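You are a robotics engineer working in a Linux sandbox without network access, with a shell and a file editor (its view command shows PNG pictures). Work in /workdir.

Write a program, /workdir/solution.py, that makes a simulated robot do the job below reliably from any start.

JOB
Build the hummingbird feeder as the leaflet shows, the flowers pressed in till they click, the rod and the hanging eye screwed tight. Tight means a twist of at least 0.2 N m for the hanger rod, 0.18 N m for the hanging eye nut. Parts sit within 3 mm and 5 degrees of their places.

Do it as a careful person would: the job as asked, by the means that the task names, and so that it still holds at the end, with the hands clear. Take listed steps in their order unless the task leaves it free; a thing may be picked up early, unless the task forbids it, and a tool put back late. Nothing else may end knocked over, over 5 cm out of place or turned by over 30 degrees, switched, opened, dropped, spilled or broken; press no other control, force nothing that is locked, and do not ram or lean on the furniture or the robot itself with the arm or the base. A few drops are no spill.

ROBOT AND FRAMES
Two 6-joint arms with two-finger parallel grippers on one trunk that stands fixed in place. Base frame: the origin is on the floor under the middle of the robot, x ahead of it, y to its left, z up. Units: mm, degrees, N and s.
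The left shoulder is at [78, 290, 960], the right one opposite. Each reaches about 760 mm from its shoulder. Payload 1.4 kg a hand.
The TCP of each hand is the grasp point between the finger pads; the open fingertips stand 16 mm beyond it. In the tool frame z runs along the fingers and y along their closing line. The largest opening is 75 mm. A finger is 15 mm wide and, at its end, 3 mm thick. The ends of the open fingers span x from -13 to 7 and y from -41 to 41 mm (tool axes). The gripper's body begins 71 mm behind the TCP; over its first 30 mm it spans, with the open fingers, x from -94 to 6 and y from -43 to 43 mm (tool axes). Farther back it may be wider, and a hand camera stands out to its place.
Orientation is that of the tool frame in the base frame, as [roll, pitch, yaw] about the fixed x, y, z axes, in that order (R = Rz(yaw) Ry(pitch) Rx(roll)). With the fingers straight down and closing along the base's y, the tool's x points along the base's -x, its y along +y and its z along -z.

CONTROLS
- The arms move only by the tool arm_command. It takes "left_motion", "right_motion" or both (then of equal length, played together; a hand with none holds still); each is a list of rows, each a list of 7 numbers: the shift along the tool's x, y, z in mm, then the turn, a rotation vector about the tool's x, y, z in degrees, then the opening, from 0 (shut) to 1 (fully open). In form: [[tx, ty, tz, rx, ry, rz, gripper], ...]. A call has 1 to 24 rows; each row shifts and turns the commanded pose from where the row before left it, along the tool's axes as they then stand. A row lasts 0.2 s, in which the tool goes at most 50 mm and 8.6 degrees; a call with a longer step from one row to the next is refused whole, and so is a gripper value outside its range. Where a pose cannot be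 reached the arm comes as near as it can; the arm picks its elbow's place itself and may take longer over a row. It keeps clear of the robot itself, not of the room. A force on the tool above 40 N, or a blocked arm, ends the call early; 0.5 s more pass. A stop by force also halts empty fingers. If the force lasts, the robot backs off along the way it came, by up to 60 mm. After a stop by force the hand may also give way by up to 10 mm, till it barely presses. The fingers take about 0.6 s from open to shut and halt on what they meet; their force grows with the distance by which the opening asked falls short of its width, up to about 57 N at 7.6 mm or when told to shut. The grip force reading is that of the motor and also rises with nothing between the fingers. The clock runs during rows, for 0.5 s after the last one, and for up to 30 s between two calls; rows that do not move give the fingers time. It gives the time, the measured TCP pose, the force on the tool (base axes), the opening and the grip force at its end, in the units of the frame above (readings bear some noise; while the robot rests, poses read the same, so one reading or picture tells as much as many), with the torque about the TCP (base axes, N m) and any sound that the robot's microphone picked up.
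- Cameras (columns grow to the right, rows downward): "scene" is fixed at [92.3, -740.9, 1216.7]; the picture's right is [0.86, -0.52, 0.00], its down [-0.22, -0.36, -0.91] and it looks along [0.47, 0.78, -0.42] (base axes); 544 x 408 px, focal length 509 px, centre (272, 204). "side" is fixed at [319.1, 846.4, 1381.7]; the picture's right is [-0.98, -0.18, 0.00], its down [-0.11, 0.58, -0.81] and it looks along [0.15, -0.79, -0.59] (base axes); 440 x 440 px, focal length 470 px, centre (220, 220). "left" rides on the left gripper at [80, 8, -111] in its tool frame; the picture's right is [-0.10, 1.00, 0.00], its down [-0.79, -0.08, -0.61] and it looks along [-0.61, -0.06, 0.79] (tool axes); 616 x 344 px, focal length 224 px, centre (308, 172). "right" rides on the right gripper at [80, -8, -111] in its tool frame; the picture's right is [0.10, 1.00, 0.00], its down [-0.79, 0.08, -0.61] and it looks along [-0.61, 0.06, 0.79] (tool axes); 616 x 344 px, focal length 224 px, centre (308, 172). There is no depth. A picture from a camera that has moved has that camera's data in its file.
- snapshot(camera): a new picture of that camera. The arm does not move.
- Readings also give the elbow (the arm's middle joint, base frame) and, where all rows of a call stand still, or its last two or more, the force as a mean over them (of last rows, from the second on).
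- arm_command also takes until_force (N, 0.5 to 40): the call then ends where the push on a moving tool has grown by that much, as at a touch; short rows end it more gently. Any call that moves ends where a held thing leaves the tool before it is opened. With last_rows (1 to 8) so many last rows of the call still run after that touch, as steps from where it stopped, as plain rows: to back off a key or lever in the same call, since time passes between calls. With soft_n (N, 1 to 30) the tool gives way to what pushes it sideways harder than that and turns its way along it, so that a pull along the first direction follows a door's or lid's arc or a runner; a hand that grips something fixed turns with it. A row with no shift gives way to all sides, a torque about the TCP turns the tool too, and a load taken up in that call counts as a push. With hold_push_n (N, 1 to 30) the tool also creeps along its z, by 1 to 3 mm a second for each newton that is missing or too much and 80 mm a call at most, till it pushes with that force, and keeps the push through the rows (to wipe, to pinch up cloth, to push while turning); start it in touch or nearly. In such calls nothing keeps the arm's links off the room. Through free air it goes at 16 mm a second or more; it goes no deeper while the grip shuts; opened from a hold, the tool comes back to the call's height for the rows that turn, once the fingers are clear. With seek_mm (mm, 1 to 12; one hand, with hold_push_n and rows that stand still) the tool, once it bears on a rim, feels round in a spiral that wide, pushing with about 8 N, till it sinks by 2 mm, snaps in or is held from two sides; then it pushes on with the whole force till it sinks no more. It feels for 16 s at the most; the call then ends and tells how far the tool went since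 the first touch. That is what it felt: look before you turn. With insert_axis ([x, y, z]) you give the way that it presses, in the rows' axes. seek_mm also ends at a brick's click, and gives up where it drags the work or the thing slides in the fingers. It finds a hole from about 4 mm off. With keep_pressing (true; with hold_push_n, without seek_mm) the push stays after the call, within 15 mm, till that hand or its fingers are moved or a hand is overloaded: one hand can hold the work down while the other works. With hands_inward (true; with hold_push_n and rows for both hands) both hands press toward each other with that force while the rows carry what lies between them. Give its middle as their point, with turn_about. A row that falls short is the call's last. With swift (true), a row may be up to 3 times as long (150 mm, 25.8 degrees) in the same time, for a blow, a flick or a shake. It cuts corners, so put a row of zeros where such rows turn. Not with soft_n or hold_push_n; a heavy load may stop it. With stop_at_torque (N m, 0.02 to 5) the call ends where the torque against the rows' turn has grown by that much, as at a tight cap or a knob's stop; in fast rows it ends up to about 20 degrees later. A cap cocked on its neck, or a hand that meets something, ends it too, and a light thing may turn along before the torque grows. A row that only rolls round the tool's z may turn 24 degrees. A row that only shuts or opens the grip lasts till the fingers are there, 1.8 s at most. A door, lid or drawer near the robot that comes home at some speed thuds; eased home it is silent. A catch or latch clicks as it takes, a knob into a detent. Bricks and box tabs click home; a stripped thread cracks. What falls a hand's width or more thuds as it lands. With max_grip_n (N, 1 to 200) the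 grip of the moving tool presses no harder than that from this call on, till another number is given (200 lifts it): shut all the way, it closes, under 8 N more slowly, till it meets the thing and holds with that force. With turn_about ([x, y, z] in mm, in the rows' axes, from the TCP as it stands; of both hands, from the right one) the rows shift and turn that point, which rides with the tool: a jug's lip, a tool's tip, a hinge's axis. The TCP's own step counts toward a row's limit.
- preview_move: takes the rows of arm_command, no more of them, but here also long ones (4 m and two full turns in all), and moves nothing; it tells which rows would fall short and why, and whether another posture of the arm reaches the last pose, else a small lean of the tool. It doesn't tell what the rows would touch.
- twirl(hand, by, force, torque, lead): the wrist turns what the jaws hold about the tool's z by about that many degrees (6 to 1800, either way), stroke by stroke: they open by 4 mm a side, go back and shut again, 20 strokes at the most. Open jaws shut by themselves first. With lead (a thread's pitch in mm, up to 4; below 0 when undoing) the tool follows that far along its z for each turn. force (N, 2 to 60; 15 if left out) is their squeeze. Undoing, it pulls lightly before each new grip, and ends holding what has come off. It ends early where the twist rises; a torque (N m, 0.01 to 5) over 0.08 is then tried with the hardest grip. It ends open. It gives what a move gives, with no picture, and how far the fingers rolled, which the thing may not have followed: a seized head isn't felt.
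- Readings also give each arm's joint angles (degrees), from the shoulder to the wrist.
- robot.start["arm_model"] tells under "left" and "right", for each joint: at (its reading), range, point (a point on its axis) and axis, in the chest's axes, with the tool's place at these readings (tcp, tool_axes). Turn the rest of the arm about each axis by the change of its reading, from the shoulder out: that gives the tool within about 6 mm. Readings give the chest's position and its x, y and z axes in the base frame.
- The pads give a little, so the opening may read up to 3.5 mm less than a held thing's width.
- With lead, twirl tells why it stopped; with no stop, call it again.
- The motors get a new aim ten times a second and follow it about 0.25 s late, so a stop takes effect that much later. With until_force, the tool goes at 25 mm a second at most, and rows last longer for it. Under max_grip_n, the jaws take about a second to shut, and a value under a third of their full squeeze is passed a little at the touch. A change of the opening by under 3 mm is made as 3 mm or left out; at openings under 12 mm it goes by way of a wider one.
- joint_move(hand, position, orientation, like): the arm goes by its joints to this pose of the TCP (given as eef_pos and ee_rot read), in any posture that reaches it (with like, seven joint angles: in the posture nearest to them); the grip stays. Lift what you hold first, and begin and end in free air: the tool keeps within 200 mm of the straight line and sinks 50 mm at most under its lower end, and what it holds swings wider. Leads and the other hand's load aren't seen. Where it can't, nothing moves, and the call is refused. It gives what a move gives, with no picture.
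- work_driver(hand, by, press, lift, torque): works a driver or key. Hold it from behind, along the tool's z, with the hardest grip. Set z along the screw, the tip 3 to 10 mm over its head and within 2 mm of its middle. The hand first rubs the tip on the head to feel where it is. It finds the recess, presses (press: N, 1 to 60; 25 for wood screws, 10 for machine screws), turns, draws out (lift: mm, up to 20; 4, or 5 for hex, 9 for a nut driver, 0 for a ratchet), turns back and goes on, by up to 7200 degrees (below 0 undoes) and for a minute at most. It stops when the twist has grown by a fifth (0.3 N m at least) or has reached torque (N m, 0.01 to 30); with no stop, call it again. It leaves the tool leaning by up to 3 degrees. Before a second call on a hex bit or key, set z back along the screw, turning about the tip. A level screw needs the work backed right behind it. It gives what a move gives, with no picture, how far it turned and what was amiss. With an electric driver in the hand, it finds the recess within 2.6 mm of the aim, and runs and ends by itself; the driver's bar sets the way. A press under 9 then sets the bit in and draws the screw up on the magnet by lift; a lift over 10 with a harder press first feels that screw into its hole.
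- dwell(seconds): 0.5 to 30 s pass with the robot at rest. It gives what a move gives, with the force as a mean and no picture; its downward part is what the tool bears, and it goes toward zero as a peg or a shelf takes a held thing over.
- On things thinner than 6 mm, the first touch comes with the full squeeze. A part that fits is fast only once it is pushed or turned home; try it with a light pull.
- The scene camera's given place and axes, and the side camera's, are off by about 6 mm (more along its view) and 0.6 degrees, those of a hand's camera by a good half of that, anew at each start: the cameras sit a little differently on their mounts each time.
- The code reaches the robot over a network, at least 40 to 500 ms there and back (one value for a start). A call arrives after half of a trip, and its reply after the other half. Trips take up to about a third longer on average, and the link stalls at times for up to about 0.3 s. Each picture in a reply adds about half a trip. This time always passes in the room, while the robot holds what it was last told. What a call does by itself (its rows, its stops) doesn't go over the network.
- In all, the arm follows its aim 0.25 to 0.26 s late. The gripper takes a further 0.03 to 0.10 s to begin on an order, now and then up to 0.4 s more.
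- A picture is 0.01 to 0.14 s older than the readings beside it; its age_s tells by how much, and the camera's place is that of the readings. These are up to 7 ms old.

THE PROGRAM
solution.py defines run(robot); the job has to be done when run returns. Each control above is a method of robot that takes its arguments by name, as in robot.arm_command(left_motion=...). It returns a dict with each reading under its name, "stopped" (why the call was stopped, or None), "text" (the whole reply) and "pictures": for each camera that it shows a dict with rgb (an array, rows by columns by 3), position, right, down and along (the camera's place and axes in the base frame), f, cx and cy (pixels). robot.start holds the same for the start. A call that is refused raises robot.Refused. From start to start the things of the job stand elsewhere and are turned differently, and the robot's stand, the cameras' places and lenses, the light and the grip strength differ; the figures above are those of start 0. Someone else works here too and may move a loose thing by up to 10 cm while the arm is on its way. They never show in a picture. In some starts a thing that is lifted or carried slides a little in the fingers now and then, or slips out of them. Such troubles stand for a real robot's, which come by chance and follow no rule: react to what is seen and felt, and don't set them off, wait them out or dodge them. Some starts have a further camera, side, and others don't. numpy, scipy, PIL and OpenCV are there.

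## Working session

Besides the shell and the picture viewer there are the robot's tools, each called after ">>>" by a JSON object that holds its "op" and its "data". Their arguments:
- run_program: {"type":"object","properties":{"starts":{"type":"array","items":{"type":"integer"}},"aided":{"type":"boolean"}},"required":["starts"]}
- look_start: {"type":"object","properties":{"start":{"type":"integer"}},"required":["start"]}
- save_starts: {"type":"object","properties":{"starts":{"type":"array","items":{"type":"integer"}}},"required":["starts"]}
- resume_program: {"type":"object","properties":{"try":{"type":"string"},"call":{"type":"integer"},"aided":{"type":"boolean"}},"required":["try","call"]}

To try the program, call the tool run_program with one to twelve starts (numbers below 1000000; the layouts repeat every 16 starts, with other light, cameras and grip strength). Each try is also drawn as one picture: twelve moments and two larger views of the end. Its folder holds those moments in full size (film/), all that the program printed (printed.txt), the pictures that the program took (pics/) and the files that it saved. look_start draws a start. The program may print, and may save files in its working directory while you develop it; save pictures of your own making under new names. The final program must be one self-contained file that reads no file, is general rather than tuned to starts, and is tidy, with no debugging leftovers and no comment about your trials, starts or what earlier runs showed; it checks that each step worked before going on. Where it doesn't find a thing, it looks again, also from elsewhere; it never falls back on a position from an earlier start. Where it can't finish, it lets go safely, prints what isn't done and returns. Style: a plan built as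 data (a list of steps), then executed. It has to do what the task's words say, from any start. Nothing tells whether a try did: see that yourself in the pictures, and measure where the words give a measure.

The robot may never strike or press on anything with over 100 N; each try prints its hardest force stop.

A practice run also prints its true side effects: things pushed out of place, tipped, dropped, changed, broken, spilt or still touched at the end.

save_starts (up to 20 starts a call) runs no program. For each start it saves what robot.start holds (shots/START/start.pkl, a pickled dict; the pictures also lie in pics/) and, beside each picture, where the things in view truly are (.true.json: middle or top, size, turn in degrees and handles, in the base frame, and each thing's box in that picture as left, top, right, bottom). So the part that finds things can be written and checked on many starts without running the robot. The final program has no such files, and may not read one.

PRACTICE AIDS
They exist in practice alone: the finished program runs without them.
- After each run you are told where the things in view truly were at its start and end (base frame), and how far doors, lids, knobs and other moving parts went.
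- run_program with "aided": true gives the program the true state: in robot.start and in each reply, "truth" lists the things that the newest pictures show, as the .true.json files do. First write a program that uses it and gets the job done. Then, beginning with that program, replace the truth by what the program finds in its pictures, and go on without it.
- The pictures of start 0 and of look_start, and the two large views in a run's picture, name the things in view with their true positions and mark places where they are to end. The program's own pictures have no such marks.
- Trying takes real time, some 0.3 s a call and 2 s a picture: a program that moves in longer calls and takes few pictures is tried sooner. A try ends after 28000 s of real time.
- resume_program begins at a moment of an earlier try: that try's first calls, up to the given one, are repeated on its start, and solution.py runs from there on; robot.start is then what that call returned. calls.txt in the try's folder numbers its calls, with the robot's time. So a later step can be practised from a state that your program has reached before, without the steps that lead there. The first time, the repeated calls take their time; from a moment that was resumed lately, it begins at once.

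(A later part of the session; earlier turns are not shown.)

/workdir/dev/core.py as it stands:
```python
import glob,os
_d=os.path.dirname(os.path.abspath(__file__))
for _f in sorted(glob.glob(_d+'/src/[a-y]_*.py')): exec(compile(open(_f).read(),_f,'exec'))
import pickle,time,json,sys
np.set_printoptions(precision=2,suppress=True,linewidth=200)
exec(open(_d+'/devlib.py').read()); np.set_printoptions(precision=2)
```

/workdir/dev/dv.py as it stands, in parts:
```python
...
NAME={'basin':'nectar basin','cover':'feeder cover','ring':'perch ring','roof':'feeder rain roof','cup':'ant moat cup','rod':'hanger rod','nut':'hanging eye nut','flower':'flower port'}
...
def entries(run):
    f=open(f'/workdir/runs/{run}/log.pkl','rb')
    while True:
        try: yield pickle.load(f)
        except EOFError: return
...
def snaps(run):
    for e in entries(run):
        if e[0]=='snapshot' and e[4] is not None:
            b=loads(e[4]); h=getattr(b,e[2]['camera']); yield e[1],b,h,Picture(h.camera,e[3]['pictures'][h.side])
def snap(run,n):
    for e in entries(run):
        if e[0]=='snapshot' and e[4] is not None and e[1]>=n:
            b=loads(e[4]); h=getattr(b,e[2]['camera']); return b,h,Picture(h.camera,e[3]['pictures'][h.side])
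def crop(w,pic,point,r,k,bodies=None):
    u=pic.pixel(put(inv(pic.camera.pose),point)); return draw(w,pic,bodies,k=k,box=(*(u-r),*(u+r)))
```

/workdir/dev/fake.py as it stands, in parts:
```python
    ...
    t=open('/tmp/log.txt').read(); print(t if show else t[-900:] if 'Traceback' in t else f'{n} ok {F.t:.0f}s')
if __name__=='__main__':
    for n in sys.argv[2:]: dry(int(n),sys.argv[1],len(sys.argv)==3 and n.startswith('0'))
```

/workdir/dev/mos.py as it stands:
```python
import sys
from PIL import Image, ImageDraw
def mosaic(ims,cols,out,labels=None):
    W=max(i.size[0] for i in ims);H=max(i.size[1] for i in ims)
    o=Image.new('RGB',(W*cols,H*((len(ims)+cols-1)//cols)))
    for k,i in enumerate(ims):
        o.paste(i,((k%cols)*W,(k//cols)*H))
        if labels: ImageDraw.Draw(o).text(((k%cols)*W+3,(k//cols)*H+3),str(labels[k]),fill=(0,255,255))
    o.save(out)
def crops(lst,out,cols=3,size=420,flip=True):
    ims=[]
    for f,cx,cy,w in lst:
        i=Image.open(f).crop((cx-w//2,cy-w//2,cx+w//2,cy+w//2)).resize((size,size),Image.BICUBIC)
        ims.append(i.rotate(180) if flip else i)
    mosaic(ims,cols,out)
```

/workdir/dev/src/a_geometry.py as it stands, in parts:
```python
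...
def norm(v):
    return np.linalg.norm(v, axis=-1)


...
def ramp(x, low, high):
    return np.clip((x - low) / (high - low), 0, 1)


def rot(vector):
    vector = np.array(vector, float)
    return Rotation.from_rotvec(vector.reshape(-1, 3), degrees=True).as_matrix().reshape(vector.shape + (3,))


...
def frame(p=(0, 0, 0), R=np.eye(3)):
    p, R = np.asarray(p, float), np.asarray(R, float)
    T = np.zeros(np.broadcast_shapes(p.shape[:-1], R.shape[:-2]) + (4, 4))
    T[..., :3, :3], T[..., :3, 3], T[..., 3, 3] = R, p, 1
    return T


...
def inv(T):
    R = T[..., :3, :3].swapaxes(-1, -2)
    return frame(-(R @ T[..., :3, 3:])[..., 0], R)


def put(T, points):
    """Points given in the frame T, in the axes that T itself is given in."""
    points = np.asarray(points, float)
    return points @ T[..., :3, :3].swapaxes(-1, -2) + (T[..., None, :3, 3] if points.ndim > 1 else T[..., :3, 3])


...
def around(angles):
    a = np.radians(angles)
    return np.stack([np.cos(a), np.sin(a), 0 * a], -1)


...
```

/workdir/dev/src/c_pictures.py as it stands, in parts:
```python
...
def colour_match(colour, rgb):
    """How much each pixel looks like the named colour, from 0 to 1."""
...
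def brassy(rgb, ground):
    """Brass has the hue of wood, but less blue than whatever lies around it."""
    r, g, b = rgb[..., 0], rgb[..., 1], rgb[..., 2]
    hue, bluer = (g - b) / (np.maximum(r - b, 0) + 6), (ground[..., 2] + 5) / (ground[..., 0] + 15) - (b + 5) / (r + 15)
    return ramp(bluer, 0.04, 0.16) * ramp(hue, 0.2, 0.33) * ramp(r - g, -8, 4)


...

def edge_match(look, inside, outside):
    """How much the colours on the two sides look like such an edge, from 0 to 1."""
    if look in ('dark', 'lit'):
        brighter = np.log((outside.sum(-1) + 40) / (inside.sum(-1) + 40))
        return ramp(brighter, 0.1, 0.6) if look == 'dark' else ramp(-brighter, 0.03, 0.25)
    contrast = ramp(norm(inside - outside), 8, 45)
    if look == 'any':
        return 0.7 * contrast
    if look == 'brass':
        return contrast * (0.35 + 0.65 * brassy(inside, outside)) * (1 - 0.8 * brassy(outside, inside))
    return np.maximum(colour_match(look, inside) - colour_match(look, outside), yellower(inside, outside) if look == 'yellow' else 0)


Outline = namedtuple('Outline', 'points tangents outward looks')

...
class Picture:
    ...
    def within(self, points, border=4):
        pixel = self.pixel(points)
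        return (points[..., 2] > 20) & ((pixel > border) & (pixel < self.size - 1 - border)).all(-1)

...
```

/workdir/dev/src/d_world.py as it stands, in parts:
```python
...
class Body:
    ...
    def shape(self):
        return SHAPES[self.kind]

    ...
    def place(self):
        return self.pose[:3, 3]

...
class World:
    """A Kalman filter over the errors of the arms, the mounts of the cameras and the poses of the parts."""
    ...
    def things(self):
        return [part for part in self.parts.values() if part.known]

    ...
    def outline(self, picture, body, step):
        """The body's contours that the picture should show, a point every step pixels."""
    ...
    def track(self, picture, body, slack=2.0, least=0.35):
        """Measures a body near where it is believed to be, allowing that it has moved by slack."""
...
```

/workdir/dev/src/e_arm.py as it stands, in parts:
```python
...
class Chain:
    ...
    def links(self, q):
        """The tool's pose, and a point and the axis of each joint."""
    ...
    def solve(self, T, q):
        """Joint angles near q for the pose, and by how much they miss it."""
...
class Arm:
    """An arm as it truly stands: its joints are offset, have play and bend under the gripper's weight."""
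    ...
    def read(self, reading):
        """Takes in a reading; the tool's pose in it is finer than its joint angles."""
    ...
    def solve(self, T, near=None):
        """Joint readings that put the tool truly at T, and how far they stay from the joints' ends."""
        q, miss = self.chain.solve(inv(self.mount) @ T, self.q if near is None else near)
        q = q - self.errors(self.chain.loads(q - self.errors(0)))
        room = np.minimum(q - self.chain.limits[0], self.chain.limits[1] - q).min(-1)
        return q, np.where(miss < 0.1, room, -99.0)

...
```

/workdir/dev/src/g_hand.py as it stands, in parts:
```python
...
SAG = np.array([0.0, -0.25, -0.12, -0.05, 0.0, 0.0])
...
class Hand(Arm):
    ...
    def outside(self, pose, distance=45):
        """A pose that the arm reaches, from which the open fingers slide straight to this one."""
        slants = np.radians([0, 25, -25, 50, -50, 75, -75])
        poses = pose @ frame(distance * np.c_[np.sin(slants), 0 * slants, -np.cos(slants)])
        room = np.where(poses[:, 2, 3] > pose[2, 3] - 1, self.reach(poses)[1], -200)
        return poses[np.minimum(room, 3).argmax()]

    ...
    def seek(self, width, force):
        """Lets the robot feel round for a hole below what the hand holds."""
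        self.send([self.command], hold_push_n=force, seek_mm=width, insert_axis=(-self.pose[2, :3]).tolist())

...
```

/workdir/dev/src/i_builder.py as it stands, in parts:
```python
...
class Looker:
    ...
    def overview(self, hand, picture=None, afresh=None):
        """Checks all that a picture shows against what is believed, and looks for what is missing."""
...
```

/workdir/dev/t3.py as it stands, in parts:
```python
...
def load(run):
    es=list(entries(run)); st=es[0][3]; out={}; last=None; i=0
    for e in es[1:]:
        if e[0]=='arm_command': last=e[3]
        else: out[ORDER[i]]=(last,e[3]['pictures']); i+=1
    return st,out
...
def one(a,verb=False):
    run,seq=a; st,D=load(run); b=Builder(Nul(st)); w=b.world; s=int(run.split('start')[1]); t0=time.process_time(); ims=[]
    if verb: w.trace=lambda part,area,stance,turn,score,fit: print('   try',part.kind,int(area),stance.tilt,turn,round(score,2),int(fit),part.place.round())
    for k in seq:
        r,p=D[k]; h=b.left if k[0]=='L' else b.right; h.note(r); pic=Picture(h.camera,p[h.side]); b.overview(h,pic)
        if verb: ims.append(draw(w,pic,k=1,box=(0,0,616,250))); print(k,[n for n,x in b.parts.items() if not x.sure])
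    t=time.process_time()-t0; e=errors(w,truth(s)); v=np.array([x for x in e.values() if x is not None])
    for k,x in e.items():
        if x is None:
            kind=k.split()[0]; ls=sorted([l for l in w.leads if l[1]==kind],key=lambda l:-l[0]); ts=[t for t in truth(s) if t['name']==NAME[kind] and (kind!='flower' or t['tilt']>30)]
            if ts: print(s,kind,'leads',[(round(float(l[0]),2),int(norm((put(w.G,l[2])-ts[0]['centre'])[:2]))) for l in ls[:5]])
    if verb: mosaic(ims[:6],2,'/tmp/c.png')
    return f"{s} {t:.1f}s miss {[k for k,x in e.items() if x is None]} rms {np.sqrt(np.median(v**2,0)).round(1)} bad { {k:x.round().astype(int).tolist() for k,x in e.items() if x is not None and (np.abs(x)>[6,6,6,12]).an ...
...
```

View /workdir/runs/014_start4/film.png

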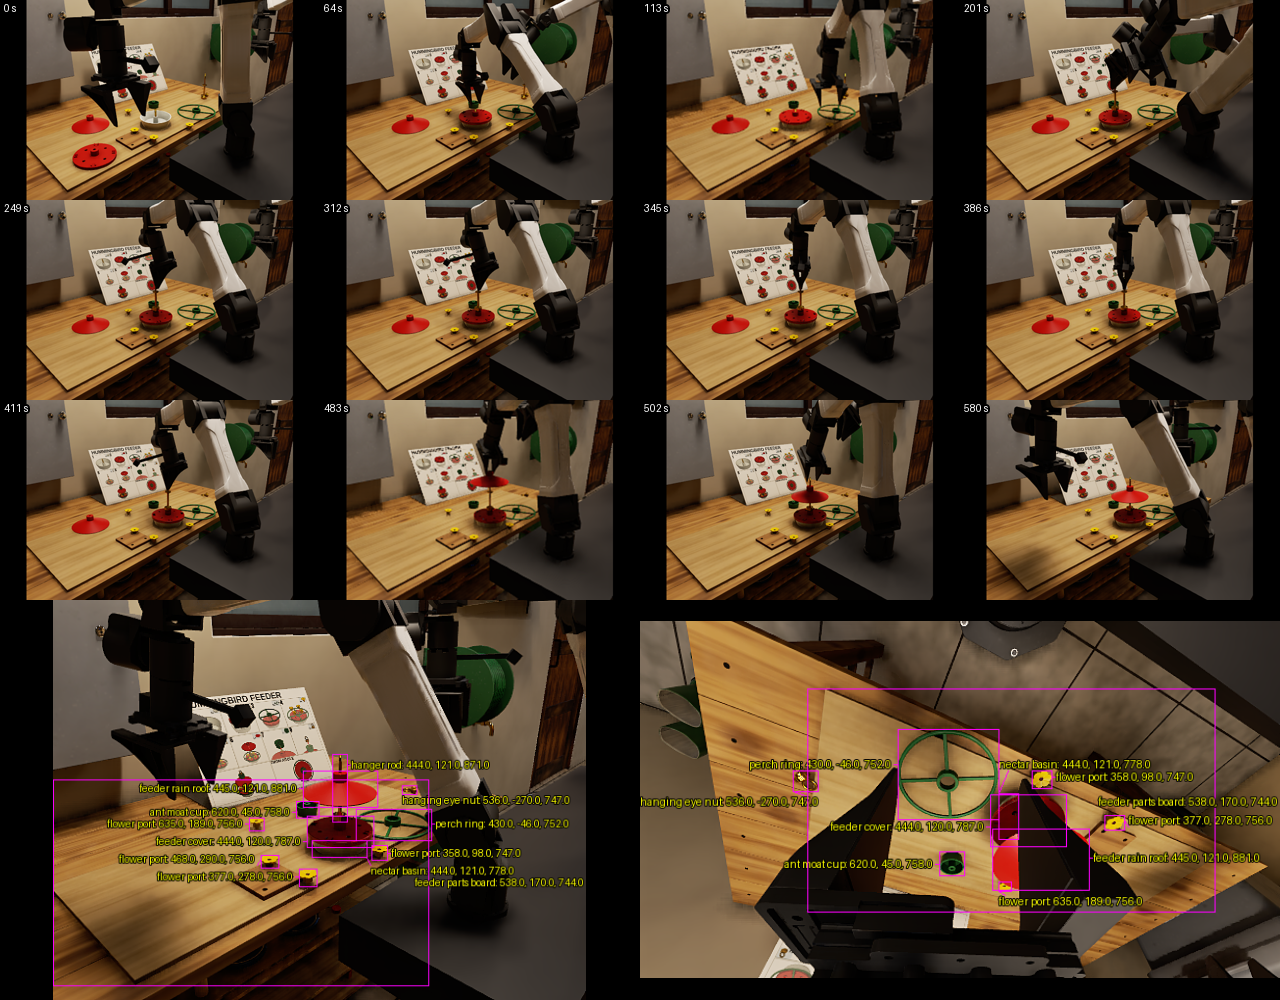

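```bash
cd /workdir/runs; for s in 3 14; do echo == $s; cut -c1-150 014_start$s/log.txt | grep 'approach\|aim' | head -13; done; echo; cut -c1-150 014_start4/log.txt | grep 'approach\|aim' | tail -26;  echo == 7; cut -c1-210 014_start7/log.txt | grep -v 'approach\|CHECKPOINT\| back \|\^\^\|File'
```

```text
== 3
[24 39]     aim 6.4 [1.4, -0.2, -0.4] tilt 0.3 ['baco', 'baco']
[25 42]     approach [-0.1, -6.2, -1.0] 3.8 [5.8, 1.5, -11.8, 2.8, -1.4, 2.4]
[26 44]     approach [-1.9, 0.0, 0.6] -1.3 [1.8, 2.6, -1.5, 5.2, 1.8, 1.4]
[27 46]     approach [4.1, -0.2, -1.2] 3.6 [-2.2, -3.4, -2.7, -6.2, -0.1, -0.6]
[29 46]     aim 3.2 [3.9, -1.6, -1.4] tilt 1.9 ['co', 'baco']
[30 49]     approach [-2.8, 4.4, 1.5] -3.5 [-3.3, -2.3, 13.2, -0.2, -1.6, -4.3]
[31 51]     approach [-1.3, 0.7, 0.5] -0.6 [-0.6, -3.2, 7.5, -2.8, -1.5, 0.0]
[32 53]     approach [0.9, -0.6, -0.4] 2.2 [0.2, 6.5, -17.0, 11.5, 0.7, 1.9]
[34 53]     aim 2.1 [0.9, -0.9, -0.4] tilt 0.1 ['co', 'baco']
[35 57]     approach [-0.3, 0.5, 0.2] -1.7 [0.2, -4.2, 11.6, -8.6, 1.1, -0.4]
[36 59]     approach [1.3, -1.1, -0.6] 2.3 [0.2, -3.4, 0.6, -4.5, -0.2, 0.6]
[37 61]     approach [1.8, -2.6, -1.0] -0.2 [1.6, 8.6, -15.4, 6.5, -0.4, 0.3]
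[39 61]     aim 4.1 [1.8, -2.6, -0.9] tilt 0.1 ['co', 'baco']
== 14
[23 30]     aim 8.9 [2.1, -2.5, -1.0] tilt 0.0 ['baco', 'baco']
[24 32]     approach [0.9, -2.5, -0.7] 4.3 [1.4, -5.0, 0.6, -5.8, -0.5, -0.1]
[25 33]     approach [-2.0, 0.7, 0.6] -4.0 [0.9, -0.6, 9.6, -2.4, 0.7, 1.8]
[26 35]     approach [0.0, -1.1, -0.2] 3.0 [0.9, 1.9, -10.4, 6.0, -0.9, -3.2]
[28 35]     aim 1.9 [-1.1, -2.2, -0.2] tilt 0.1 ['baco', 'baco']
[29 37]     approach [-0.5, -1.5, -0.2] 0.9 [1.9, 3.0, -7.8, 4.6, 1.4, 2.3]
[30 39]     approach [-0.7, 2.0, 0.6] -4.7 [-2.3, 2.3, 5.7, 0.1, -2.8, 0.9]
[31 41]     approach [2.1, 1.8, -0.2] 2.3 [-1.8, -5.9, 6.4, -6.1, 2.6, -2.6]
[33 41]     aim 1.2 [2.4, 2.1, -0.2] tilt 0.7 ['baco', 'baco']
[34 43]     approach [-0.3, -1.3, -0.2] -2.9 [0.8, 7.2, -7.5, 4.1, -0.7, 3.0]
[35 45]     approach [-0.7, 0.1, 0.2] -0.3 [0.8, -2.7, 5.8, -2.8, 0.4, -2.0]
[36 46]     approach [2.2, -2.2, -1.0] 3.8 [0.5, 4.3, -16.5, 4.8, 0.7, 0.3]
[38 46]     aim 0.7 [2.0, -2.2, -0.9] tilt 0.5 ['co', 'baco']

[112 174]     aim 1.4 [8.9, 4.5, -2.3] tilt 2.0 ['coro', 'coro']
[113 176]     approach [0.2, -1.1, 0.2] 4.6 [-1.2, -8.5, 7.9, -4.2, -0.9, 0.3]
[114 178]     approach [-1.5, 0.1, 0.2] 4.7 [2.1, -3.4, -3.0, 4.1, 3.4, 1.4]
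[115 180]     approach [-0.4, 1.9, -0.3] -0.7 [0.7, 3.9, -5.6, 1.4, -1.3, 1.3]
[117 180]     aim 6.1 [-2.8, 4.7, -0.4] tilt 0.4 ['ro', 'coro']
[118 183]     approach [-2.5, -0.5, 0.5] -1.0 [1.4, -3.0, 6.1, 0.1, 0.7, 1.9]
[119 185]     approach [3.3, 0.9, -0.7] 2.5 [-1.1, 2.5, -7.2, -1.2, -0.2, -4.0]
[120 187]     approach [2.6, 0.4, -0.5] -4.6 [-1.4, 8.6, -6.9, 0.4, -1.2, -3.0]
[122 187]     aim 9.1 [2.1, 0.7, -0.5] tilt 0.2 ['ro', 'coro']
[123 189]     approach [-0.4, 0.2, 0.0] 0.6 [0.3, -2.0, 2.8, -1.7, 1.6, 4.0]
[124 191]     approach [-1.7, -0.2, 0.3] -3.9 [0.1, -0.8, 7.9, -2.8, -1.7, 1.5]
[125 193]     approach [0.6, -0.5, -0.0] -1.0 [0.0, 3.9, -6.2, 4.3, 1.5, -1.0]
[127 193]     aim 4.6 [0.8, -0.5, -0.0] tilt 0.1 ['ro', 'coro']
[295 467]     aim 12.3 [2.8, 1.4, -0.1] tilt 0.4 ['ro', 'ro']
[296 470]     approach [0.4, 0.4, -0.0] 4.4 [-0.6, -3.6, -4.3, 4.0, 0.1, -0.6]
[297 472]     approach [0.4, -0.3, -0.0] 0.1 [-0.9, -0.4, 0.9, -2.1, -2.7, -1.6]
[298 474]     approach [1.1, 0.4, -0.0] 1.4 [-0.7, 0.2, -3.0, 1.2, 1.0, 0.8]
[300 474]     aim 3.8 [0.6, -0.5, -0.0] tilt 0.3 ['ro', 'ro']
[301 476]     approach [-2.1, 0.8, 0.1] 0.7 [0.3, -4.3, 3.5, 1.6, 0.5, 0.1]
[302 478]     approach [-0.7, 0.1, 0.0] -1.5 [0.5, -0.5, 3.7, -2.2, 0.6, 0.7]
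[303 480]     approach [1.1, -2.2, -0.1] 0.1 [2.8, 4.5, -6.1, 2.1, 2.2, 2.7]
[305 480]     aim 3.7 [1.0, -2.0, -0.1] tilt 0.4 ['ro', 'ro']
[306 483]     approach [-0.5, -1.0, 0.0] -0.7 [2.0, 0.5, 0.8, -0.8, 1.3, 0.8]
[307 485]     approach [-2.7, 0.5, 0.2] -0.1 [1.1, -6.1, 8.0, -2.2, 0.0, -1.9]
[308 487]     approach [1.2, 0.3, -0.1] 0.7 [-1.7, 0.2, -1.2, -1.0, -1.0, 1.4]
[310 487]     aim 3.4 [1.1, -0.0, -0.1] tilt 0.4 ['ro', 'ro']
== 7
[8 14] cover left cost 0.1 pitch 8
[18 30] took 25.2 34.0 [-0.6  0.2 27.7]
[25 40]     aim 2.2 [2.1, -0.3, -0.7] tilt 0.4 ['co', 'baco']
[30 47]     aim 2.7 [-0.1, -3.1, -0.5] tilt 0.2 ['baco', 'baco']
[35 55]     aim 6.9 [-1.4, 1.7, 0.7] tilt 1.0 ['baco', 'baco']
[38 58]     aim 4.5 [0.2, 0.3, -0.0] tilt 0.2 ['baco', 'baco']
[40 61]     dipped -1.9 [-1.6, 1.3, -0.3] cover [-1, 0, 75] yaw -44 tilt 1
[41 76] STOPPED stopped in row 1 (left hand): it sank and bears again, or is held from two sides; the commanded pose is now the measured one
[42 76]     sought -33.7 [-0.3, 0.2, 5.1] ['time: 76.0', 'left_eef_pos: [472.3, 71.2, 802.0]'] basin [477, 73, 778] yaw -89 tilt 0 | cover [0, 0, 43] yaw -43 tilt 0
[43 76] lowered [-0.9, 0.3, 29.3, 1.0, -44.9] basin [477, 73, 778] yaw -89 tilt 0 | cover [0, 0, 43] yaw -43 tilt 0
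[48 80] released ['co', 'co'] [0.1, -0.8, 28.8, 0.4, -44.5] basin [477, 73, 778] yaw -89 tilt 0 | cover [0, 0, 43] yaw -43 tilt 0
[52 87] flower 1 left cost 0.8 pitch 0
[60 101] took 29.0 12.3 [ 0.6  0.8 29.5]
[67 110]     aim 8.8 [4.9, -1.3, -2.2] tilt 0.4 ['co', 'co']
[72 117]     aim 3.2 [-0.0, -0.1, -0.0] tilt 0.8 ['co', 'co']
[74 120]     dipped 1.5 [0.0, 0.5, 5.2] flower [-29, 30, 50] yaw 62 tilt 7
[75 126] STOPPED stopped in row 1 (left hand): it sank and bears again, or is held from two sides; the commanded pose is now the measured one
[76 126]     sought -4.8 [0.0, 0.6, 6.8] ['time: 126.5', 'left_eef_pos: [433.4, 106.7, 806.2]'] basin [477, 73, 778] yaw -89 tilt 0 | flower [-36, 33, 45] yaw 62 tilt 33
[77 129]     lower 1.6 [-5.0, 2.8, 3.5]
[78 130] grip 29.0
[79 132] press 12 0.7 lag [0.0, 3.4, 1.7, -2.0, 0.4, -0.1] F [-1.3  1.   9.7] T [-0.02, -0.07, -0.03] None
[80 133] press 22 -0.7 lag [-0.0, 6.1, 3.0, -3.6, 0.7, -0.2] F [ 1.1 -0.1 21.5] T [-0.04, -0.05, -0.01] None
[81 135] press 30 -2.7 lag [-0.1, 8.5, 3.5, -4.7, 0.9, -0.3] F [ 0.7  0.  28.4] T [-0.05, -0.02, 0.03] None
[82 136] press 36 -7.3 lag [-0.2, 9.5, 4.4, -6.0, 1.1, -0.4] F [-0.   0.6 31.9] T [-0.06, -0.06, 0.02] None
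[84 138] lowered [-37.4, 35.0, 32.1, 1.1, -29.4] basin [480, 71, 778] yaw -89 tilt 0 | flower [-35, 33, 45] yaw 62 tilt 33
[89 142] released ['cofl', 'co'] [-32.5, 31.6, 29.5, 7.8, -34.6] basin [480, 71, 778] yaw -89 tilt 0 | flower [-34, 32, 46] yaw 56 tilt 25
[105 174] rod right cost 1.6 pitch 30
[115 190] took 3.1 41.5 [62.2  2.3 92.5]
[122 200]     aim 12.7 [5.0, 0.9, -1.1] tilt 0.2 ['', 'coro']
[127 208]     aim 12.0 [3.1, 0.9, -0.8] tilt 0.5 ['', 'coro']
[132 215]     aim 9.7 [3.8, 0.2, -0.8] tilt 1.0 ['', 'coro']
[137 222]     aim 9.6 [-1.8, -1.0, 0.5] tilt 0.9 ['', 'cobaro']
[139 225]     dipped 11.3 [1.3, 1.4, 13.2] rod [0, 0, 134] yaw -40 tilt 0
[140 238] STOPPED stopped in row 1 (right hand): the arm was blocked; the commanded pose is now the measured one
[141 238]     sought 27.3 [-2.2, -1.8, 7.5] ['time: 237.5', 'left_eef_pos: [317.4, 153.0, 987.0]'] basin [496, 80, 778] yaw -85 tilt 0 | rod [0, 0, 134] yaw -40 tilt 0
[141 238] sweep 22.5 -30.0
[143 240] turned 30.0 33.5 lag [0.4, 2.2, -3.9, 1.8, 1.4, 0.9] F [-3.4 -4.1 -4.3] T [0.09, -0.09, 0.05] basin [488, 72, 781] yaw -115 tilt 0 | cover [-1, 0, 46] yaw -71 tilt 0 | rod [0, 0, 137] yaw -70 tilt 0
[147 242] open [-1.3, 0.6, 89.4, 0.3, 18.0] ['ro', 'cobaro'] basin [488, 72, 778] yaw -115 tilt 0 | rod [0, 0, 134] yaw -70 tilt 0
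[148 246] turner left 22 37.5 -97.5
[158 267] turned 160.0 33.1 lag [-0.4, 1.0, -1.1, 1.6, -0.6, -0.7] F [-4.3  1.4  0. ] T [-0.07, 0.01, 0.04] basin [491, 66, 778] yaw -133 tilt 0 | cover [-1, 0, 43] yaw -89 tilt 0 | rod [-1, 0, 134] yaw 161 til
[160 270] turned 165.0 33.4 lag [-0.4, 2.0, -2.7, 2.6, -0.7, -1.1] F [-4.5  1.2 -0. ] T [-0.03, 0.01, 0.06] basin [490, 66, 779] yaw -133 tilt 1 | cover [0, 0, 44] yaw -89 tilt 1 | rod [-1, 0, 134] yaw 156 tilt
[164 271] open [3.6, -4.4, 90.3, 1.2, -114.6] ['co', 'coba'] basin [490, 66, 778] yaw -133 tilt 0 | rod [0, 0, 134] yaw 156 tilt 0
[170 286] turned 295.0 33.5 lag [-0.4, 1.0, -0.8, 1.4, -0.7, -1.0] F [-4.5  1.5 -0.3] T [-0.07, 0.02, 0.07] basin [493, 58, 778] yaw -169 tilt 0 | cover [-1, 0, 43] yaw -126 tilt 0 | rod [-1, 0, 134] yaw 26 til
[172 288] turned 300.0 33.6 lag [-0.3, 1.4, -1.4, 1.9, -0.7, -1.1] F [-4.5  1.4  0.1] T [-0.01, 0.1, 0.09] basin [492, 57, 779] yaw -170 tilt 0 | cover [0, 0, 43] yaw -127 tilt 0 | rod [0, 0, 134] yaw 21 tilt 1
[176 290] open [1.4, -11.1, 90.2, 1.0, 109.9] ['co', 'co'] basin [493, 57, 778] yaw -170 tilt 0 | rod [0, 0, 133] yaw 21 tilt 0
[182 304] turned 430.0 32.7 lag [-0.6, 1.5, -1.9, 1.9, -0.3, -0.8] F [-5.3  1.  -0.1] T [-0.02, 0.02, 0.03] basin [493, 55, 778] yaw -177 tilt 0 | cover [-1, 0, 43] yaw -134 tilt 0 | rod [-1, 1, 133] yaw -107 t
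[184 306] turned 435.0 32.5 lag [-0.6, 1.3, -1.6, 1.6, -0.5, -1.1] F [-4.2  0.8  0. ] T [0.05, 0.09, 0.09] basin [493, 57, 778] yaw -180 tilt 0 | cover [-1, 0, 43] yaw -137 tilt 0 | rod [0, 0, 133] yaw -111 til
[188 308] open [-0.9, 4.1, 89.4, 1.6, -33.2] ['co', 'coba'] basin [493, 57, 778] yaw -180 tilt 0 | rod [0, 0, 133] yaw -111 tilt 0
[194 322] turned 565.0 32.5 lag [-0.5, 1.1, -1.5, 1.8, -0.6, -0.9] F [-4.2  1.  -0. ] T [-0.02, 0.04, 0.09] basin [491, 52, 778] yaw 118 tilt 0 | cover [0, 0, 43] yaw 161 tilt 0 | rod [-1, 0, 133] yaw 120 tilt 
[196 324] turned 570.0 32.3 lag [-0.5, 0.5, -0.3, 1.0, -0.6, -1.0] F [-4.2  1.1  0. ] T [-0.03, 0.09, 0.05] basin [489, 52, 778] yaw 116 tilt 0 | cover [0, 0, 43] yaw 159 tilt 0 | rod [0, 0, 133] yaw 115 tilt 0
[200 326] open [2.9, -12.1, 89.0, 1.2, -170.5] ['co', 'coba'] basin [489, 52, 778] yaw 116 tilt 0 | rod [0, 0, 133] yaw 115 tilt 0
[208 339] rod [-0.0, -0.0, 63.7, 0.1, -0.3]
[208 339] roof left cost 2.6 pitch 30
[210 342] Traceback (most recent call last):
    j=fetch(R,b,name); j.start()
    b.take(p,g); R.say('took',h.width,h.reading[h.side+'_finger_force'],p.local[:3,3]); return Job(b,h,g.turn,port)
    hand.line(part.pose @ grasp.tool @ frame((0, 0, -back)), speed=70)
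    return self.follow(path, **options)
    done = self.send(commands + commands[-1:] * rest, **options)
    self.note(self.robot.arm_command(**{self.side + '_motion': rows[first:first + 24].tolist()}, **options))
    r=getattr(s.robot,k)(**kw); s.n+=1; s.t=r.get('time',s.t); s.truth=r.get('truth',s.truth); s.w((k,s.n,kw,r,pre))
Refused: row 1 steps farther than a row can; nothing moved
```

```bash
cd /workdir/dev
cat > /tmp/a.py <<'E'
from dv import *
import core
def show(run,lo,hi,kind):
    for n,b,h,pic in snaps(run):
        if lo<=n<=hi:
            w=b.world; tr=[]
            World.trace=lambda s,part,area,stance,turn,score,d: tr.append((round(area),stance.tilt,round(score,2),round(d))) if part.kind==kind else None
            ps=[p for p in b.parts.values() if p.kind==kind]
            before=[(p.place.round().astype(int).tolist(),int(p.sure)) if p.known else None for p in ps]
            print(n,h.side,h.camera.place.round().astype(int).tolist(),before)
            b.overview(h,pic); print('     ->',[(p.place.round().astype(int).tolist(),int(p.sure)) if p.known else None for p in ps],tr[:8])
show('014_start4',49,62,'flower'); print(); show('014_start4',324,332,'cup'); print(); show('014_start1',84,92,'rod')
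E
python3 - < /tmp/a.py
```

```text
51 left [276, 164, 950] [([352, 105, 741], 1), ([464, 294, 745], 1), ([633, 193, 742], 1), None]
     -> [([355, 100, 737], 1), ([465, 294, 746], 1), ([633, 194, 746], 1), None] []
53 left [272, 296, 967] [([353, 105, 742], 0), ([464, 294, 745], 1), ([632, 195, 745], 1), None]
     -> [([354, 103, 740], 1), ([465, 294, 746], 1), ([635, 193, 745], 1), None] [(313, 0, np.float64(0.51), 231), (313, 61, np.float64(0.44), 231), (313, 61, np.float64(0.48), 231)]
55 left [276, 163, 947] [([354, 105, 740], 1), ([464, 295, 745], 1), ([634, 194, 745], 1), None]
     -> [([355, 101, 736], 1), ([464, 295, 745], 1), ([632, 195, 746], 1), None] [(253, 0, np.float64(-0.06), 349), (253, 61, np.float64(-0.11), 349), (253, 61, np.float64(-0.08), 349)]
57 left [245, 371, 1111] [([354, 105, 740], 0), ([464, 295, 745], 1), ([632, 195, 745], 1), None]
     -> [([354, 103, 738], 1), ([464, 295, 745], 1), ([633, 195, 746], 1), ([373, 282, 743], 1)] [(607, 0, np.float64(0.61), 383), (607, 61, np.float64(0.16), 383), (607, 61, np.float64(0.01), 383)]
59 left [277, 162, 946] [([354, 103, 738], 1), ([464, 295, 745], 1), ([633, 195, 746], 1), ([373, 282, 743], 1)]
     -> [([355, 101, 736], 1), ([464, 295, 746], 1), ([632, 195, 746], 1), ([373, 282, 743], 1)] []
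61 left [365, 309, 1065] [([354, 103, 738], 0), ([464, 295, 745], 1), ([632, 195, 746], 1), ([373, 282, 743], 1)]
     -> [([354, 103, 739], 0), ([464, 295, 746], 1), ([632, 195, 746], 1), ([373, 282, 743], 1)] []

325 left [450, 135, 1001] [([618, 51, 744], 1)]
     -> [([618, 51, 744], 1)] []
328 left [441, 129, 1016] [([618, 51, 744], 0)]
     -> [([618, 51, 744], 1)] []
330 left [242, 370, 1112] [([618, 51, 744], 0)]
     -> [([618, 51, 744], 0)] []
332 right [394, -115, 973] [([618, 51, 744], 0)]
     -> [([618, 52, 744], 1)] []

85 right [259, -249, 915] [([457, -186, 742], 1)]
     -> [([453, -189, 748], 1)] []
87 left [475, 220, 943] [([456, -186, 744], 0)]
     -> [([455, -187, 745], 0)] [(2028, 0, np.float64(-0.14), 397)]
89 left [217, 310, 974] [([455, -187, 745], 0)]
     -> [([454, -187, 745], 0)] [(1461, 0, np.float64(-0.27), 261), (1146, 0, np.float64(-0.36), 261), (497, 0, np.float64(-0.59), 310)]
91 left [250, 372, 1111] [([454, -187, 745], 0)]
     -> [([454, -187, 744], 0)] []
```

```bash
cd /workdir/dev; cat > /tmp/a.py <<'E'
from dv import *
ims=[];lab=[]
for run,n,name,r in (('014_start4',51,'flower 1',35),('014_start4',325,'cup',45),('014_start1',85,'rod',100),('014_start1',58,'flower 1',30),('014_start1',59,'flower 1',30),('014_start7',65,'flower 1',30),('014_start7',106,'rod',100),('014_start7',120,'rod',100)):
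    b,h,pic=snap(run,n); p=b.parts[name]; d=norm(p.place-h.camera.place); r=r*pic.f/d
    ims.append(crop(b.world,pic,put(p.pose,p.shape.middle),r,150/r,[p]).resize((300,300))); vis=b.world.outline(pic,p,8)[1]; f=b.world.track(pic,p,least=0); lab.append(f'{run[-6:]} {n} {h.side} vis {vis:.2f} q {f and round(f.quality,2)}')
mosaic(ims,4,'/tmp/c.png',lab)
E
rm -f /tmp/c.png; python3 - < /tmp/a.py
```

```text
(no output)
```

View /tmp/c.png

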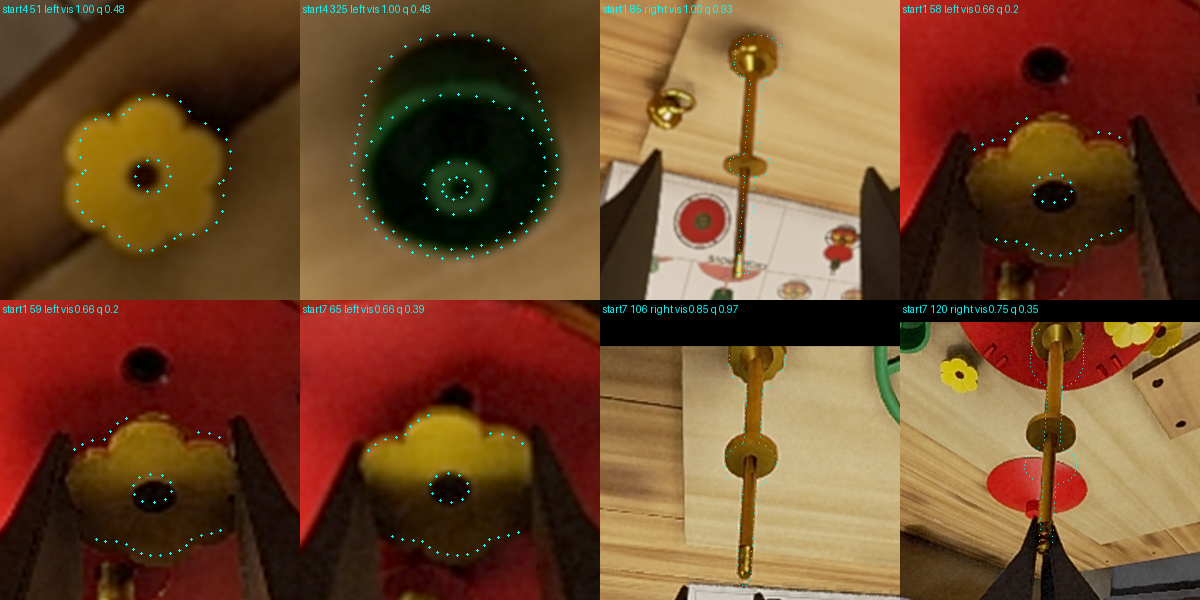

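```bash
cd /workdir/dev; cat > t4.py <<'E'
"""quality of true tracks and of ghosts, by kind"""
from dv import *
import collections, multiprocessing as mp
RUNS=[('014_start4',999,3),('014_start1',130,2),('014_start7',104,1),('014_start3',40,1),('014_start14',40,1),('013_start3',192,1),('013_start4',140,2)]+[(os.path.basename(r),99,3) for r in sorted(glob.glob('/workdir/runs/010_*'))]
def one(job):
    run,hi,every=job; out=[]; rng=np.random.default_rng(0)
    for k,(n,b,h,pic) in enumerate(snaps(run)):
        if n>hi: break
        if k%every: continue
        w=b.world; s=w.state.copy(),w.spread.copy()
        for p in w.things():
            d=norm(p.place-h.camera.place)
            if d>420 or not pic.within(put(inv(h.camera.pose),p.place)) or w.outline(pic,p,8)[1]<.3: continue
            role='held' if isinstance(p.parent,Arm) else 'built' if p.parent else 'loose'
            f=w.track(pic,p,3. if p.parent is None else 1.5,least=0); out.append((p.kind,role,f.quality if f else 0,run,n)); w.state,w.spread=s[0].copy(),s[1].copy()
            if role=='loose':
                base=p.base; p.base=frame(around(rng.uniform(0,360))*(p.shape.radius+35))@base
                if all(norm(o.place-p.place)>45 for o in w.things() if o is not p) and w.outline(pic,p,8)[1]>.6:
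                    f=w.track(pic,p,3.,least=0); out.append((p.kind,'ghost',f.quality if f else 0,run,n))
                p.base=base; w.state,w.spread=s[0].copy(),s[1].copy()
    return out
if __name__=='__main__':
    with mp.Pool(2) as P: res=sum(P.map(one,RUNS,1),[])
    pickle.dump(res,open('/tmp/t4.pkl','wb')); g=collections.defaultdict(list)
    for r in res: g[r[:2]].append(r[2])
    for k in sorted(g): print(*k,len(g[k]),(np.percentile(g[k],[90,98,100] if k[1]=='ghost' else [3,10,25,50])*100).round().astype(int).tolist(),end=' | ')
E
sed -i 's/^from dv import \*$/from dv import *\nimport os/' t4.py; time python3 t4.py
```

```text
basin ghost 22 [11, 12, 12] | basin loose 46 [35, 41, 51, 57] | cover built 98 [62, 67, 72, 79] | cover ghost 3 [0, 0, 0] | cover held 62 [59, 63, 68, 79] | cover loose 11 [82, 84, 85, 86] | cup ghost 33 [11, 13, 14] | cup loose 55 [32, 48, 62, 66] | flower built 12 [0, 0, 29, 79] | flower ghost 151 [12, 23, 34] | flower held 16 [15, 16, 18, 32] | flower loose 211 [15, 28, 46, 60] | nut ghost 1 [0, 0, 0] | nut loose 5 [39, 50, 73, 78] | ring built 24 [60, 63, 66, 73] | ring ghost 37 [11, 13, 13] | ring held 28 [49, 51, 64, 69] | ring loose 64 [66, 71, 80, 84] | rod built 11 [36, 45, 48, 51] | rod ghost 10 [27, 42, 46] | rod held 4 [63, 65, 68, 72] | rod loose 13 [77, 81, 90, 94] | roof built 2 [82, 83, 84, 86] | roof ghost 34 [6, 8, 10] | roof held 4 [73, 73, 73, 81] | roof loose 65 [84, 87, 92, 96] | 
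real	0m49.216s
user	1m35.833s
sys	0m1.287s
```

```bash
cd /workdir/dev; python3 - <<'E'
s=open('src/c_pictures.py').read()
i=s.index("def edge_match("); j=s.index("Outline = namedtuple")
s=s[:i]+'''def leaning(colour, rgb):
    """How far each pixel leans to the named colour, whatever the light; a step of 1 is a clear one."""
    r, g, b = rgb[..., 0], rgb[..., 1], rgb[..., 2]
    total = r + g + b + 20
    if colour == 'red':
        return (r - 2 * g + b) / total / 0.25
    if colour == 'green':
        return (g - r) / total / 0.1
    if colour == 'yellow':
        return (np.minimum(r, g) - b) / total / 0.08
    return (b - r) / total / 0.12


LEAST_LEANING = {'red': 0.4, 'green': -1.0, 'yellow': 1.2, 'white': -1.8}


def edge_match(look, inside, outside):
    """How much the colours on the two sides look like such an edge, from 0 to 1."""
    if look in ('dark', 'lit'):
        brighter = np.log((outside.sum(-1) + 40) / (inside.sum(-1) + 40))
        return ramp(brighter, 0.1, 0.6) if look == 'dark' else ramp(-brighter, 0.03, 0.25)
    contrast = ramp(norm(inside - outside) / np.sqrt(np.minimum(inside.sum(-1) + outside.sum(-1) + 60, 500) / 500), 8, 45)
    if look == 'any':
        return 0.7 * contrast
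    if look == 'brass':
        return contrast * (0.35 + 0.65 * brassy(inside, outside)) * (1 - 0.8 * brassy(outside, inside))
    lean = leaning(look, inside)
    step = np.maximum(ramp(lean - leaning(look, outside), 0.25, 1), 0.35 * contrast * ramp(lean - leaning(look, outside), -0.4, 0))
    return np.maximum(colour_match(look, inside) - colour_match(look, outside), step * ramp(lean - LEAST_LEANING[look], 0, 0.6))


'''+s[j:]
open('src/c_pictures.py','w').write(s)
E
time python3 t4.py
```

```text
basin ghost 22 [14, 14, 14] | basin loose 46 [42, 49, 62, 65] | cover built 98 [64, 69, 75, 80] | cover ghost 3 [4, 4, 4] | cover held 62 [64, 68, 71, 88] | cover loose 11 [85, 88, 88, 91] | cup ghost 33 [14, 17, 19] | cup loose 55 [38, 57, 67, 71] | flower built 12 [14, 43, 62, 90] | flower ghost 151 [20, 34, 42] | flower held 16 [64, 69, 79, 87] | flower loose 211 [32, 48, 59, 69] | nut ghost 1 [0, 0, 0] | nut loose 5 [41, 51, 73, 78] | ring built 24 [65, 68, 72, 78] | ring ghost 37 [14, 18, 21] | ring held 28 [63, 63, 71, 77] | ring loose 64 [80, 84, 89, 92] | rod built 11 [38, 40, 53, 54] | rod ghost 10 [29, 43, 47] | rod held 4 [64, 65, 68, 72] | rod loose 13 [77, 81, 91, 94] | roof built 2 [85, 85, 86, 88] | roof ghost 34 [8, 14, 17] | roof held 4 [78, 78, 78, 85] | roof loose 65 [85, 91, 93, 96] | 
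real	0m49.667s
user	1m37.922s
sys	0m0.351s
```

```bash
cd /workdir/dev
cat > /tmp/a.py <<'E'
from dv import *
for e in entries('014_start7'):
    if 106<=e[1]<=121 or e[1]>=209:
        r=e[3]; h='right' if e[1]<200 else 'left'
        if e[0]=='arm_command': print(e[1],len(e[2].get(h+'_motion',[])),np.round(r[h+'_eef_pos']),r[h+'_grip_width'],r['stopped'],np.round(r[h+'_joint angles']) if e[1]>200 else '',[ (t['centre'],t['tilt']) for t in r.get('truth',[]) if t['name']==NAME['rod']] if 0 else '')
        elif e[1]<200: print(e[1],'snap',e[2]['camera'],[(t['centre'],t['tilt']) for t in r.get('truth',[]) if t['name']==NAME['rod']])
        last=r
for e in entries('014_start4'):
    if e[1]==272: print([t for t in e[3]['truth'] if t['name']==NAME['rod']])
b,h,pic=snap('014_start7',209); print(h.chain.limits)
E
python3 - < /tmp/a.py
```

```text
106 7 [ 511. -328.  919.] 25.2 None  
107 snap right [([517.0, -316.0, 813.0], 0)]
108 8 [ 497. -324.  868.] 25.2 None  
109 snap right [([517.0, -316.0, 813.0], 0)]
110 5 [ 520. -323.  866.] 25.2 None  
111 5 [ 513. -322.  858.] 25.2 None  
112 4 [ 522. -322.  868.] 25.2 None  
113 1 [ 522. -321.  868.] 4.9 None  
114 6 [ 522. -321.  895.] 3.1 None  
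115 snap right [([511.0, -322.0, 819.0], 1)]
116 0 [ 523. -320.  896.] 3.1 None  
117 12 [478.  97. 958.] 3.1 None  
118 snap right [([479.0, 73.0, 879.0], 1)]
119 snap left [([479.0, 73.0, 879.0], 1)]
120 4 [483.  96. 957.] 3.1 None  
121 snap right [([482.0, 75.0, 878.0], 0)]
209 13 [446.  21. 968.] 46.5 None [ 39.  48.   0.  38.  88. 113.  80.] 
[{'name': 'hanger rod', 'centre': [446.0, 120.0, 871.0], 'size': [27.0, 27.0, 139.0], 'yaw': 125.0, 'tilt': 0, 'foot_top_z': [801.0, 940.0]}]
[[-148.  -88.    2.  -88.    2. -118.]
 [ 173.  118.  175.   88.  178.  118.]]
```

```bash
cd /workdir/dev; cat > jd.py <<'E'
"""joint data: per call the commanded joint path and the angles before and after"""
from dv import *
def calls(run):
    it=entries(run); st=next(it)[3]; w=World(); A={h:Arm(w,st,h) for h in ('left','right')}; c={h:A[h].q.copy() for h in A}; T={h:A[h].chain.links(c[h])[0] for h in A}
    for e in it:
        if e[0]!='arm_command': continue
        kw,r=e[2],e[3]
        for h,a in A.items():
            q0=a.q.copy(); a.read(r); P=[c[h]]
            for row in kw.get(h+'_motion',[]):
                T[h]=T[h]@frame(row[:3],rot(row[3:6])); c[h]=a.chain.solve(T[h],c[h])[0]; P.append(c[h])
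            if r['stopped'] or 'hold_push_n' in kw: return
            if len(P)>1: yield dict(run=run,n=e[1],h=h,P=np.array(P),q0=q0,q=a.q.copy(),F=r[h+'_contact_force'],t=r['time'])
if __name__=='__main__':
    import os
    D=[d for r in sorted(glob.glob('/workdir/runs/01[0134]_*')) for d in calls(os.path.basename(r))]; pickle.dump(D,open('/tmp/jd.pkl','wb')); print(len(D))
E
python3 jd.py; cat > /tmp/a.py <<'E'
from dv import *
D=pickle.load(open('/tmp/jd.pkl','rb')); np.set_printoptions(precision=2)
for d in D:
    if d['run']=='014_start7' and d['n']<41 and len(d['P'])>2 and d['h']=='left' and d['n']>9 and d['n']<27: print(d['n'],len(d['P'])-1,'dcmd',(d['P'][-1]-d['P'][0])[1:4],'dq',(d['q']-d['q0'])[1:4],'lag',(d['P'][-1]-d['q'])[1:4])
# lag along the last direction, by joint and by the peak command speed in the last 4 moving rows
for j in range(6):
    X=[]
    for d in D:
        v=np.diff(d['P'][:,j]); m=np.flatnonzero(np.abs(v)>.02)
        if abs(d['q'][j]-d['q0'][j])<.7 or len(m)<1 or norm(np.array(d['F']))>9: continue
        way=np.sign(d['q'][j]-d['q0'][j]); 
        if np.sign(d['P'][-1,j]-d['P'][max(0,m[-1]-2),j])!=way: continue
        X.append((abs(d['q'][j]-d['q0'][j]),len(m),way*(d['P'][-1,j]-d['q'][j]-SAG[j])))
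    X=np.array(X); print('j',j,end=' ')
    for lo,hi in ((1,3),(4,5),(6,8),(9,30)):
        k=(X[:,1]>=lo)&(X[:,1]<=hi); print(f'rows{lo}-{hi}: n{k.sum()} {np.median(X[k,2]):.2f}±{1.48*np.median(np.abs(X[k,2]-np.median(X[k,2]))):.2f}',end=' | ')
    print()
E
python3 - < /tmp/a.py
```

```text
772
11 6 dcmd [ 7.19  1.29 -5.68] dq [ 3.95  1.92 -6.07] lag [ 1.44  0.22 -0.1 ]
13 5 dcmd [ 2.85  0.   -3.07] dq [ 2.98  0.05 -2.79] lag [ 1.31  0.16 -0.38]
14 3 dcmd [ 0. -0.  0.] dq [0.08 0.03 0.01] lag [ 1.23  0.13 -0.39]
15 3 dcmd [-3.1   0.   -0.06] dq [-0.17  0.02 -0.02] lag [-1.7   0.12 -0.43]
17 6 dcmd [-3.9  -3.44  6.85] dq [-3.79 -2.16  5.84] lag [-1.81 -1.15  0.58]
20 12 dcmd [ 26.83 -54.13  29.75] dq [ 24.39 -55.27  31.36] lag [ 0.64  0.1  -1.11]
23 4 dcmd [-3.63  4.73 -2.98] dq [-0.58  4.43 -3.78] lag [-2.41  0.4  -0.31]
26 6 dcmd [ 3.55 -0.69  1.08] dq [ 0.12 -0.9   0.18] lag [1.03 0.62 0.59]
j 0 rows1-3: n20 0.28±0.11 | rows4-5: n196 0.24±0.23 | rows6-8: n113 0.29±0.19 | rows9-30: n60 0.26±0.28 | 
j 1 rows1-3: n69 1.36±0.42 | rows4-5: n215 1.41±0.41 | rows6-8: n108 1.28±0.28 | rows9-30: n59 1.19±0.58 | 
j 2 rows1-3: n79 0.48±0.66 | rows4-5: n219 0.87±0.50 | rows6-8: n111 0.87±0.38 | rows9-30: n64 0.97±0.51 | 
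j 3 rows1-3: n75 0.65±0.51 | rows4-5: n216 0.68±0.37 | rows6-8: n104 0.86±0.31 | rows9-30: n52 0.87±0.38 | 
j 4 rows1-3: n28 0.65±0.14 | rows4-5: n192 0.69±0.18 | rows6-8: n65 0.56±0.18 | rows9-30: n42 0.54±0.24 | 
j 5 rows1-3: n18 0.73±0.20 | rows4-5: n180 0.70±0.18 | rows6-8: n111 0.73±0.21 | rows9-30: n79 0.82±0.43 | 
```

```bash
cd /workdir/dev; cat > /tmp/a.py <<'E'
from dv import *
D=pickle.load(open('/tmp/jd.pkl','rb')); np.set_printoptions(precision=2)
for d in D:
    if d['run']=='014_start3' and 24<d['n']<38 and d['h']=='left' or d['run']=='014_start4' and 295<d['n']<309 and d['h']=='left':
        P=d['P']; print(d['n'],'back-q0',(P[1]-d['q0'])[:4],'end-back',(P[-1]-P[1])[:4],'lag',(P[-1]-d['q'])[:5])
E
python3 - < /tmp/a.py
```

```text
25 back-q0 [-1.48 -2.94 -1.66 -2.14] end-back [1.51 4.36 2.72 2.1 ] lag [ 0.8   1.33 -0.25  0.64  0.7 ]
26 back-q0 [-0.24 -2.9  -3.92 -1.23] end-back [1.51 4.36 2.72 2.1 ] lag [ 0.86  1.57 -0.17  1.11  0.91]
27 back-q0 [-0.51 -2.58 -3.02 -0.58] end-back [1.51 4.36 2.72 2.1 ] lag [ 0.61  1.17 -0.41  0.38  0.87]
30 back-q0 [-1.   -4.19 -1.37 -4.02] end-back [1.51 4.36 2.72 2.1 ] lag [0.32 1.01 0.96 0.49 0.71]
31 back-q0 [-1.46 -3.53 -0.71 -1.63] end-back [1.51 4.36 2.72 2.1 ] lag [0.33 0.73 1.45 0.21 0.59]
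32 back-q0 [-1.23 -3.88 -0.68 -2.11] end-back [1.51 4.36 2.72 2.1 ] lag [ 0.36  1.45 -0.4   1.42  0.69]
35 back-q0 [-1.09 -2.44 -4.32  0.12] end-back [1.51 4.36 2.72 2.1 ] lag [0.37 0.9  1.1  0.33 0.79]
36 back-q0 [-1.13 -3.79 -0.7  -2.46] end-back [1.51 4.36 2.72 2.1 ] lag [0.39 0.65 0.92 0.05 0.74]
37 back-q0 [-1.1  -3.98 -1.76 -2.41] end-back [1.51 4.36 2.72 2.1 ] lag [ 0.55  1.58 -0.63  0.79  0.71]
296 back-q0 [-1.34 -2.87 -1.51 -3.27] end-back [1.02 4.49 3.19 2.5 ] lag [-0.12  0.64  0.19  1.17  0.21]
297 back-q0 [-1.19 -4.14 -3.35 -1.02] end-back [1.02 4.49 3.19 2.5 ] lag [-0.2   0.67  0.36  0.88 -0.06]
298 back-q0 [-1.3  -3.85 -2.76 -1.8 ] end-back [1.02 4.49 3.19 2.5 ] lag [-0.26  0.69  0.05  1.04  0.1 ]
301 back-q0 [-1.23 -3.65 -3.31 -1.41] end-back [1.02 4.49 3.19 2.5 ] lag [-0.21  0.26  0.45  1.17  0.13]
302 back-q0 [-1.2  -4.57 -2.46 -1.2 ] end-back [1.02 4.49 3.19 2.5 ] lag [-0.17  0.29  0.76  0.92  0.17]
303 back-q0 [-1.15 -4.24 -2.14 -1.76] end-back [1.02 4.49 3.19 2.5 ] lag [0.1  0.75 0.07 1.18 0.38]
306 back-q0 [-0.72 -3.43 -3.57 -1.16] end-back [1.02 4.49 3.19 2.5 ] lag [0.24 0.72 0.27 1.06 0.47]
307 back-q0 [-0.61 -3.73 -2.86 -1.51] end-back [1.02 4.49 3.19 2.5 ] lag [0.31 0.09 1.06 0.85 0.45]
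308 back-q0 [-0.62 -4.89 -1.49 -1.84] end-back [1.02 4.49 3.19 2.5 ] lag [0.12 0.23 0.78 0.8  0.34]
```

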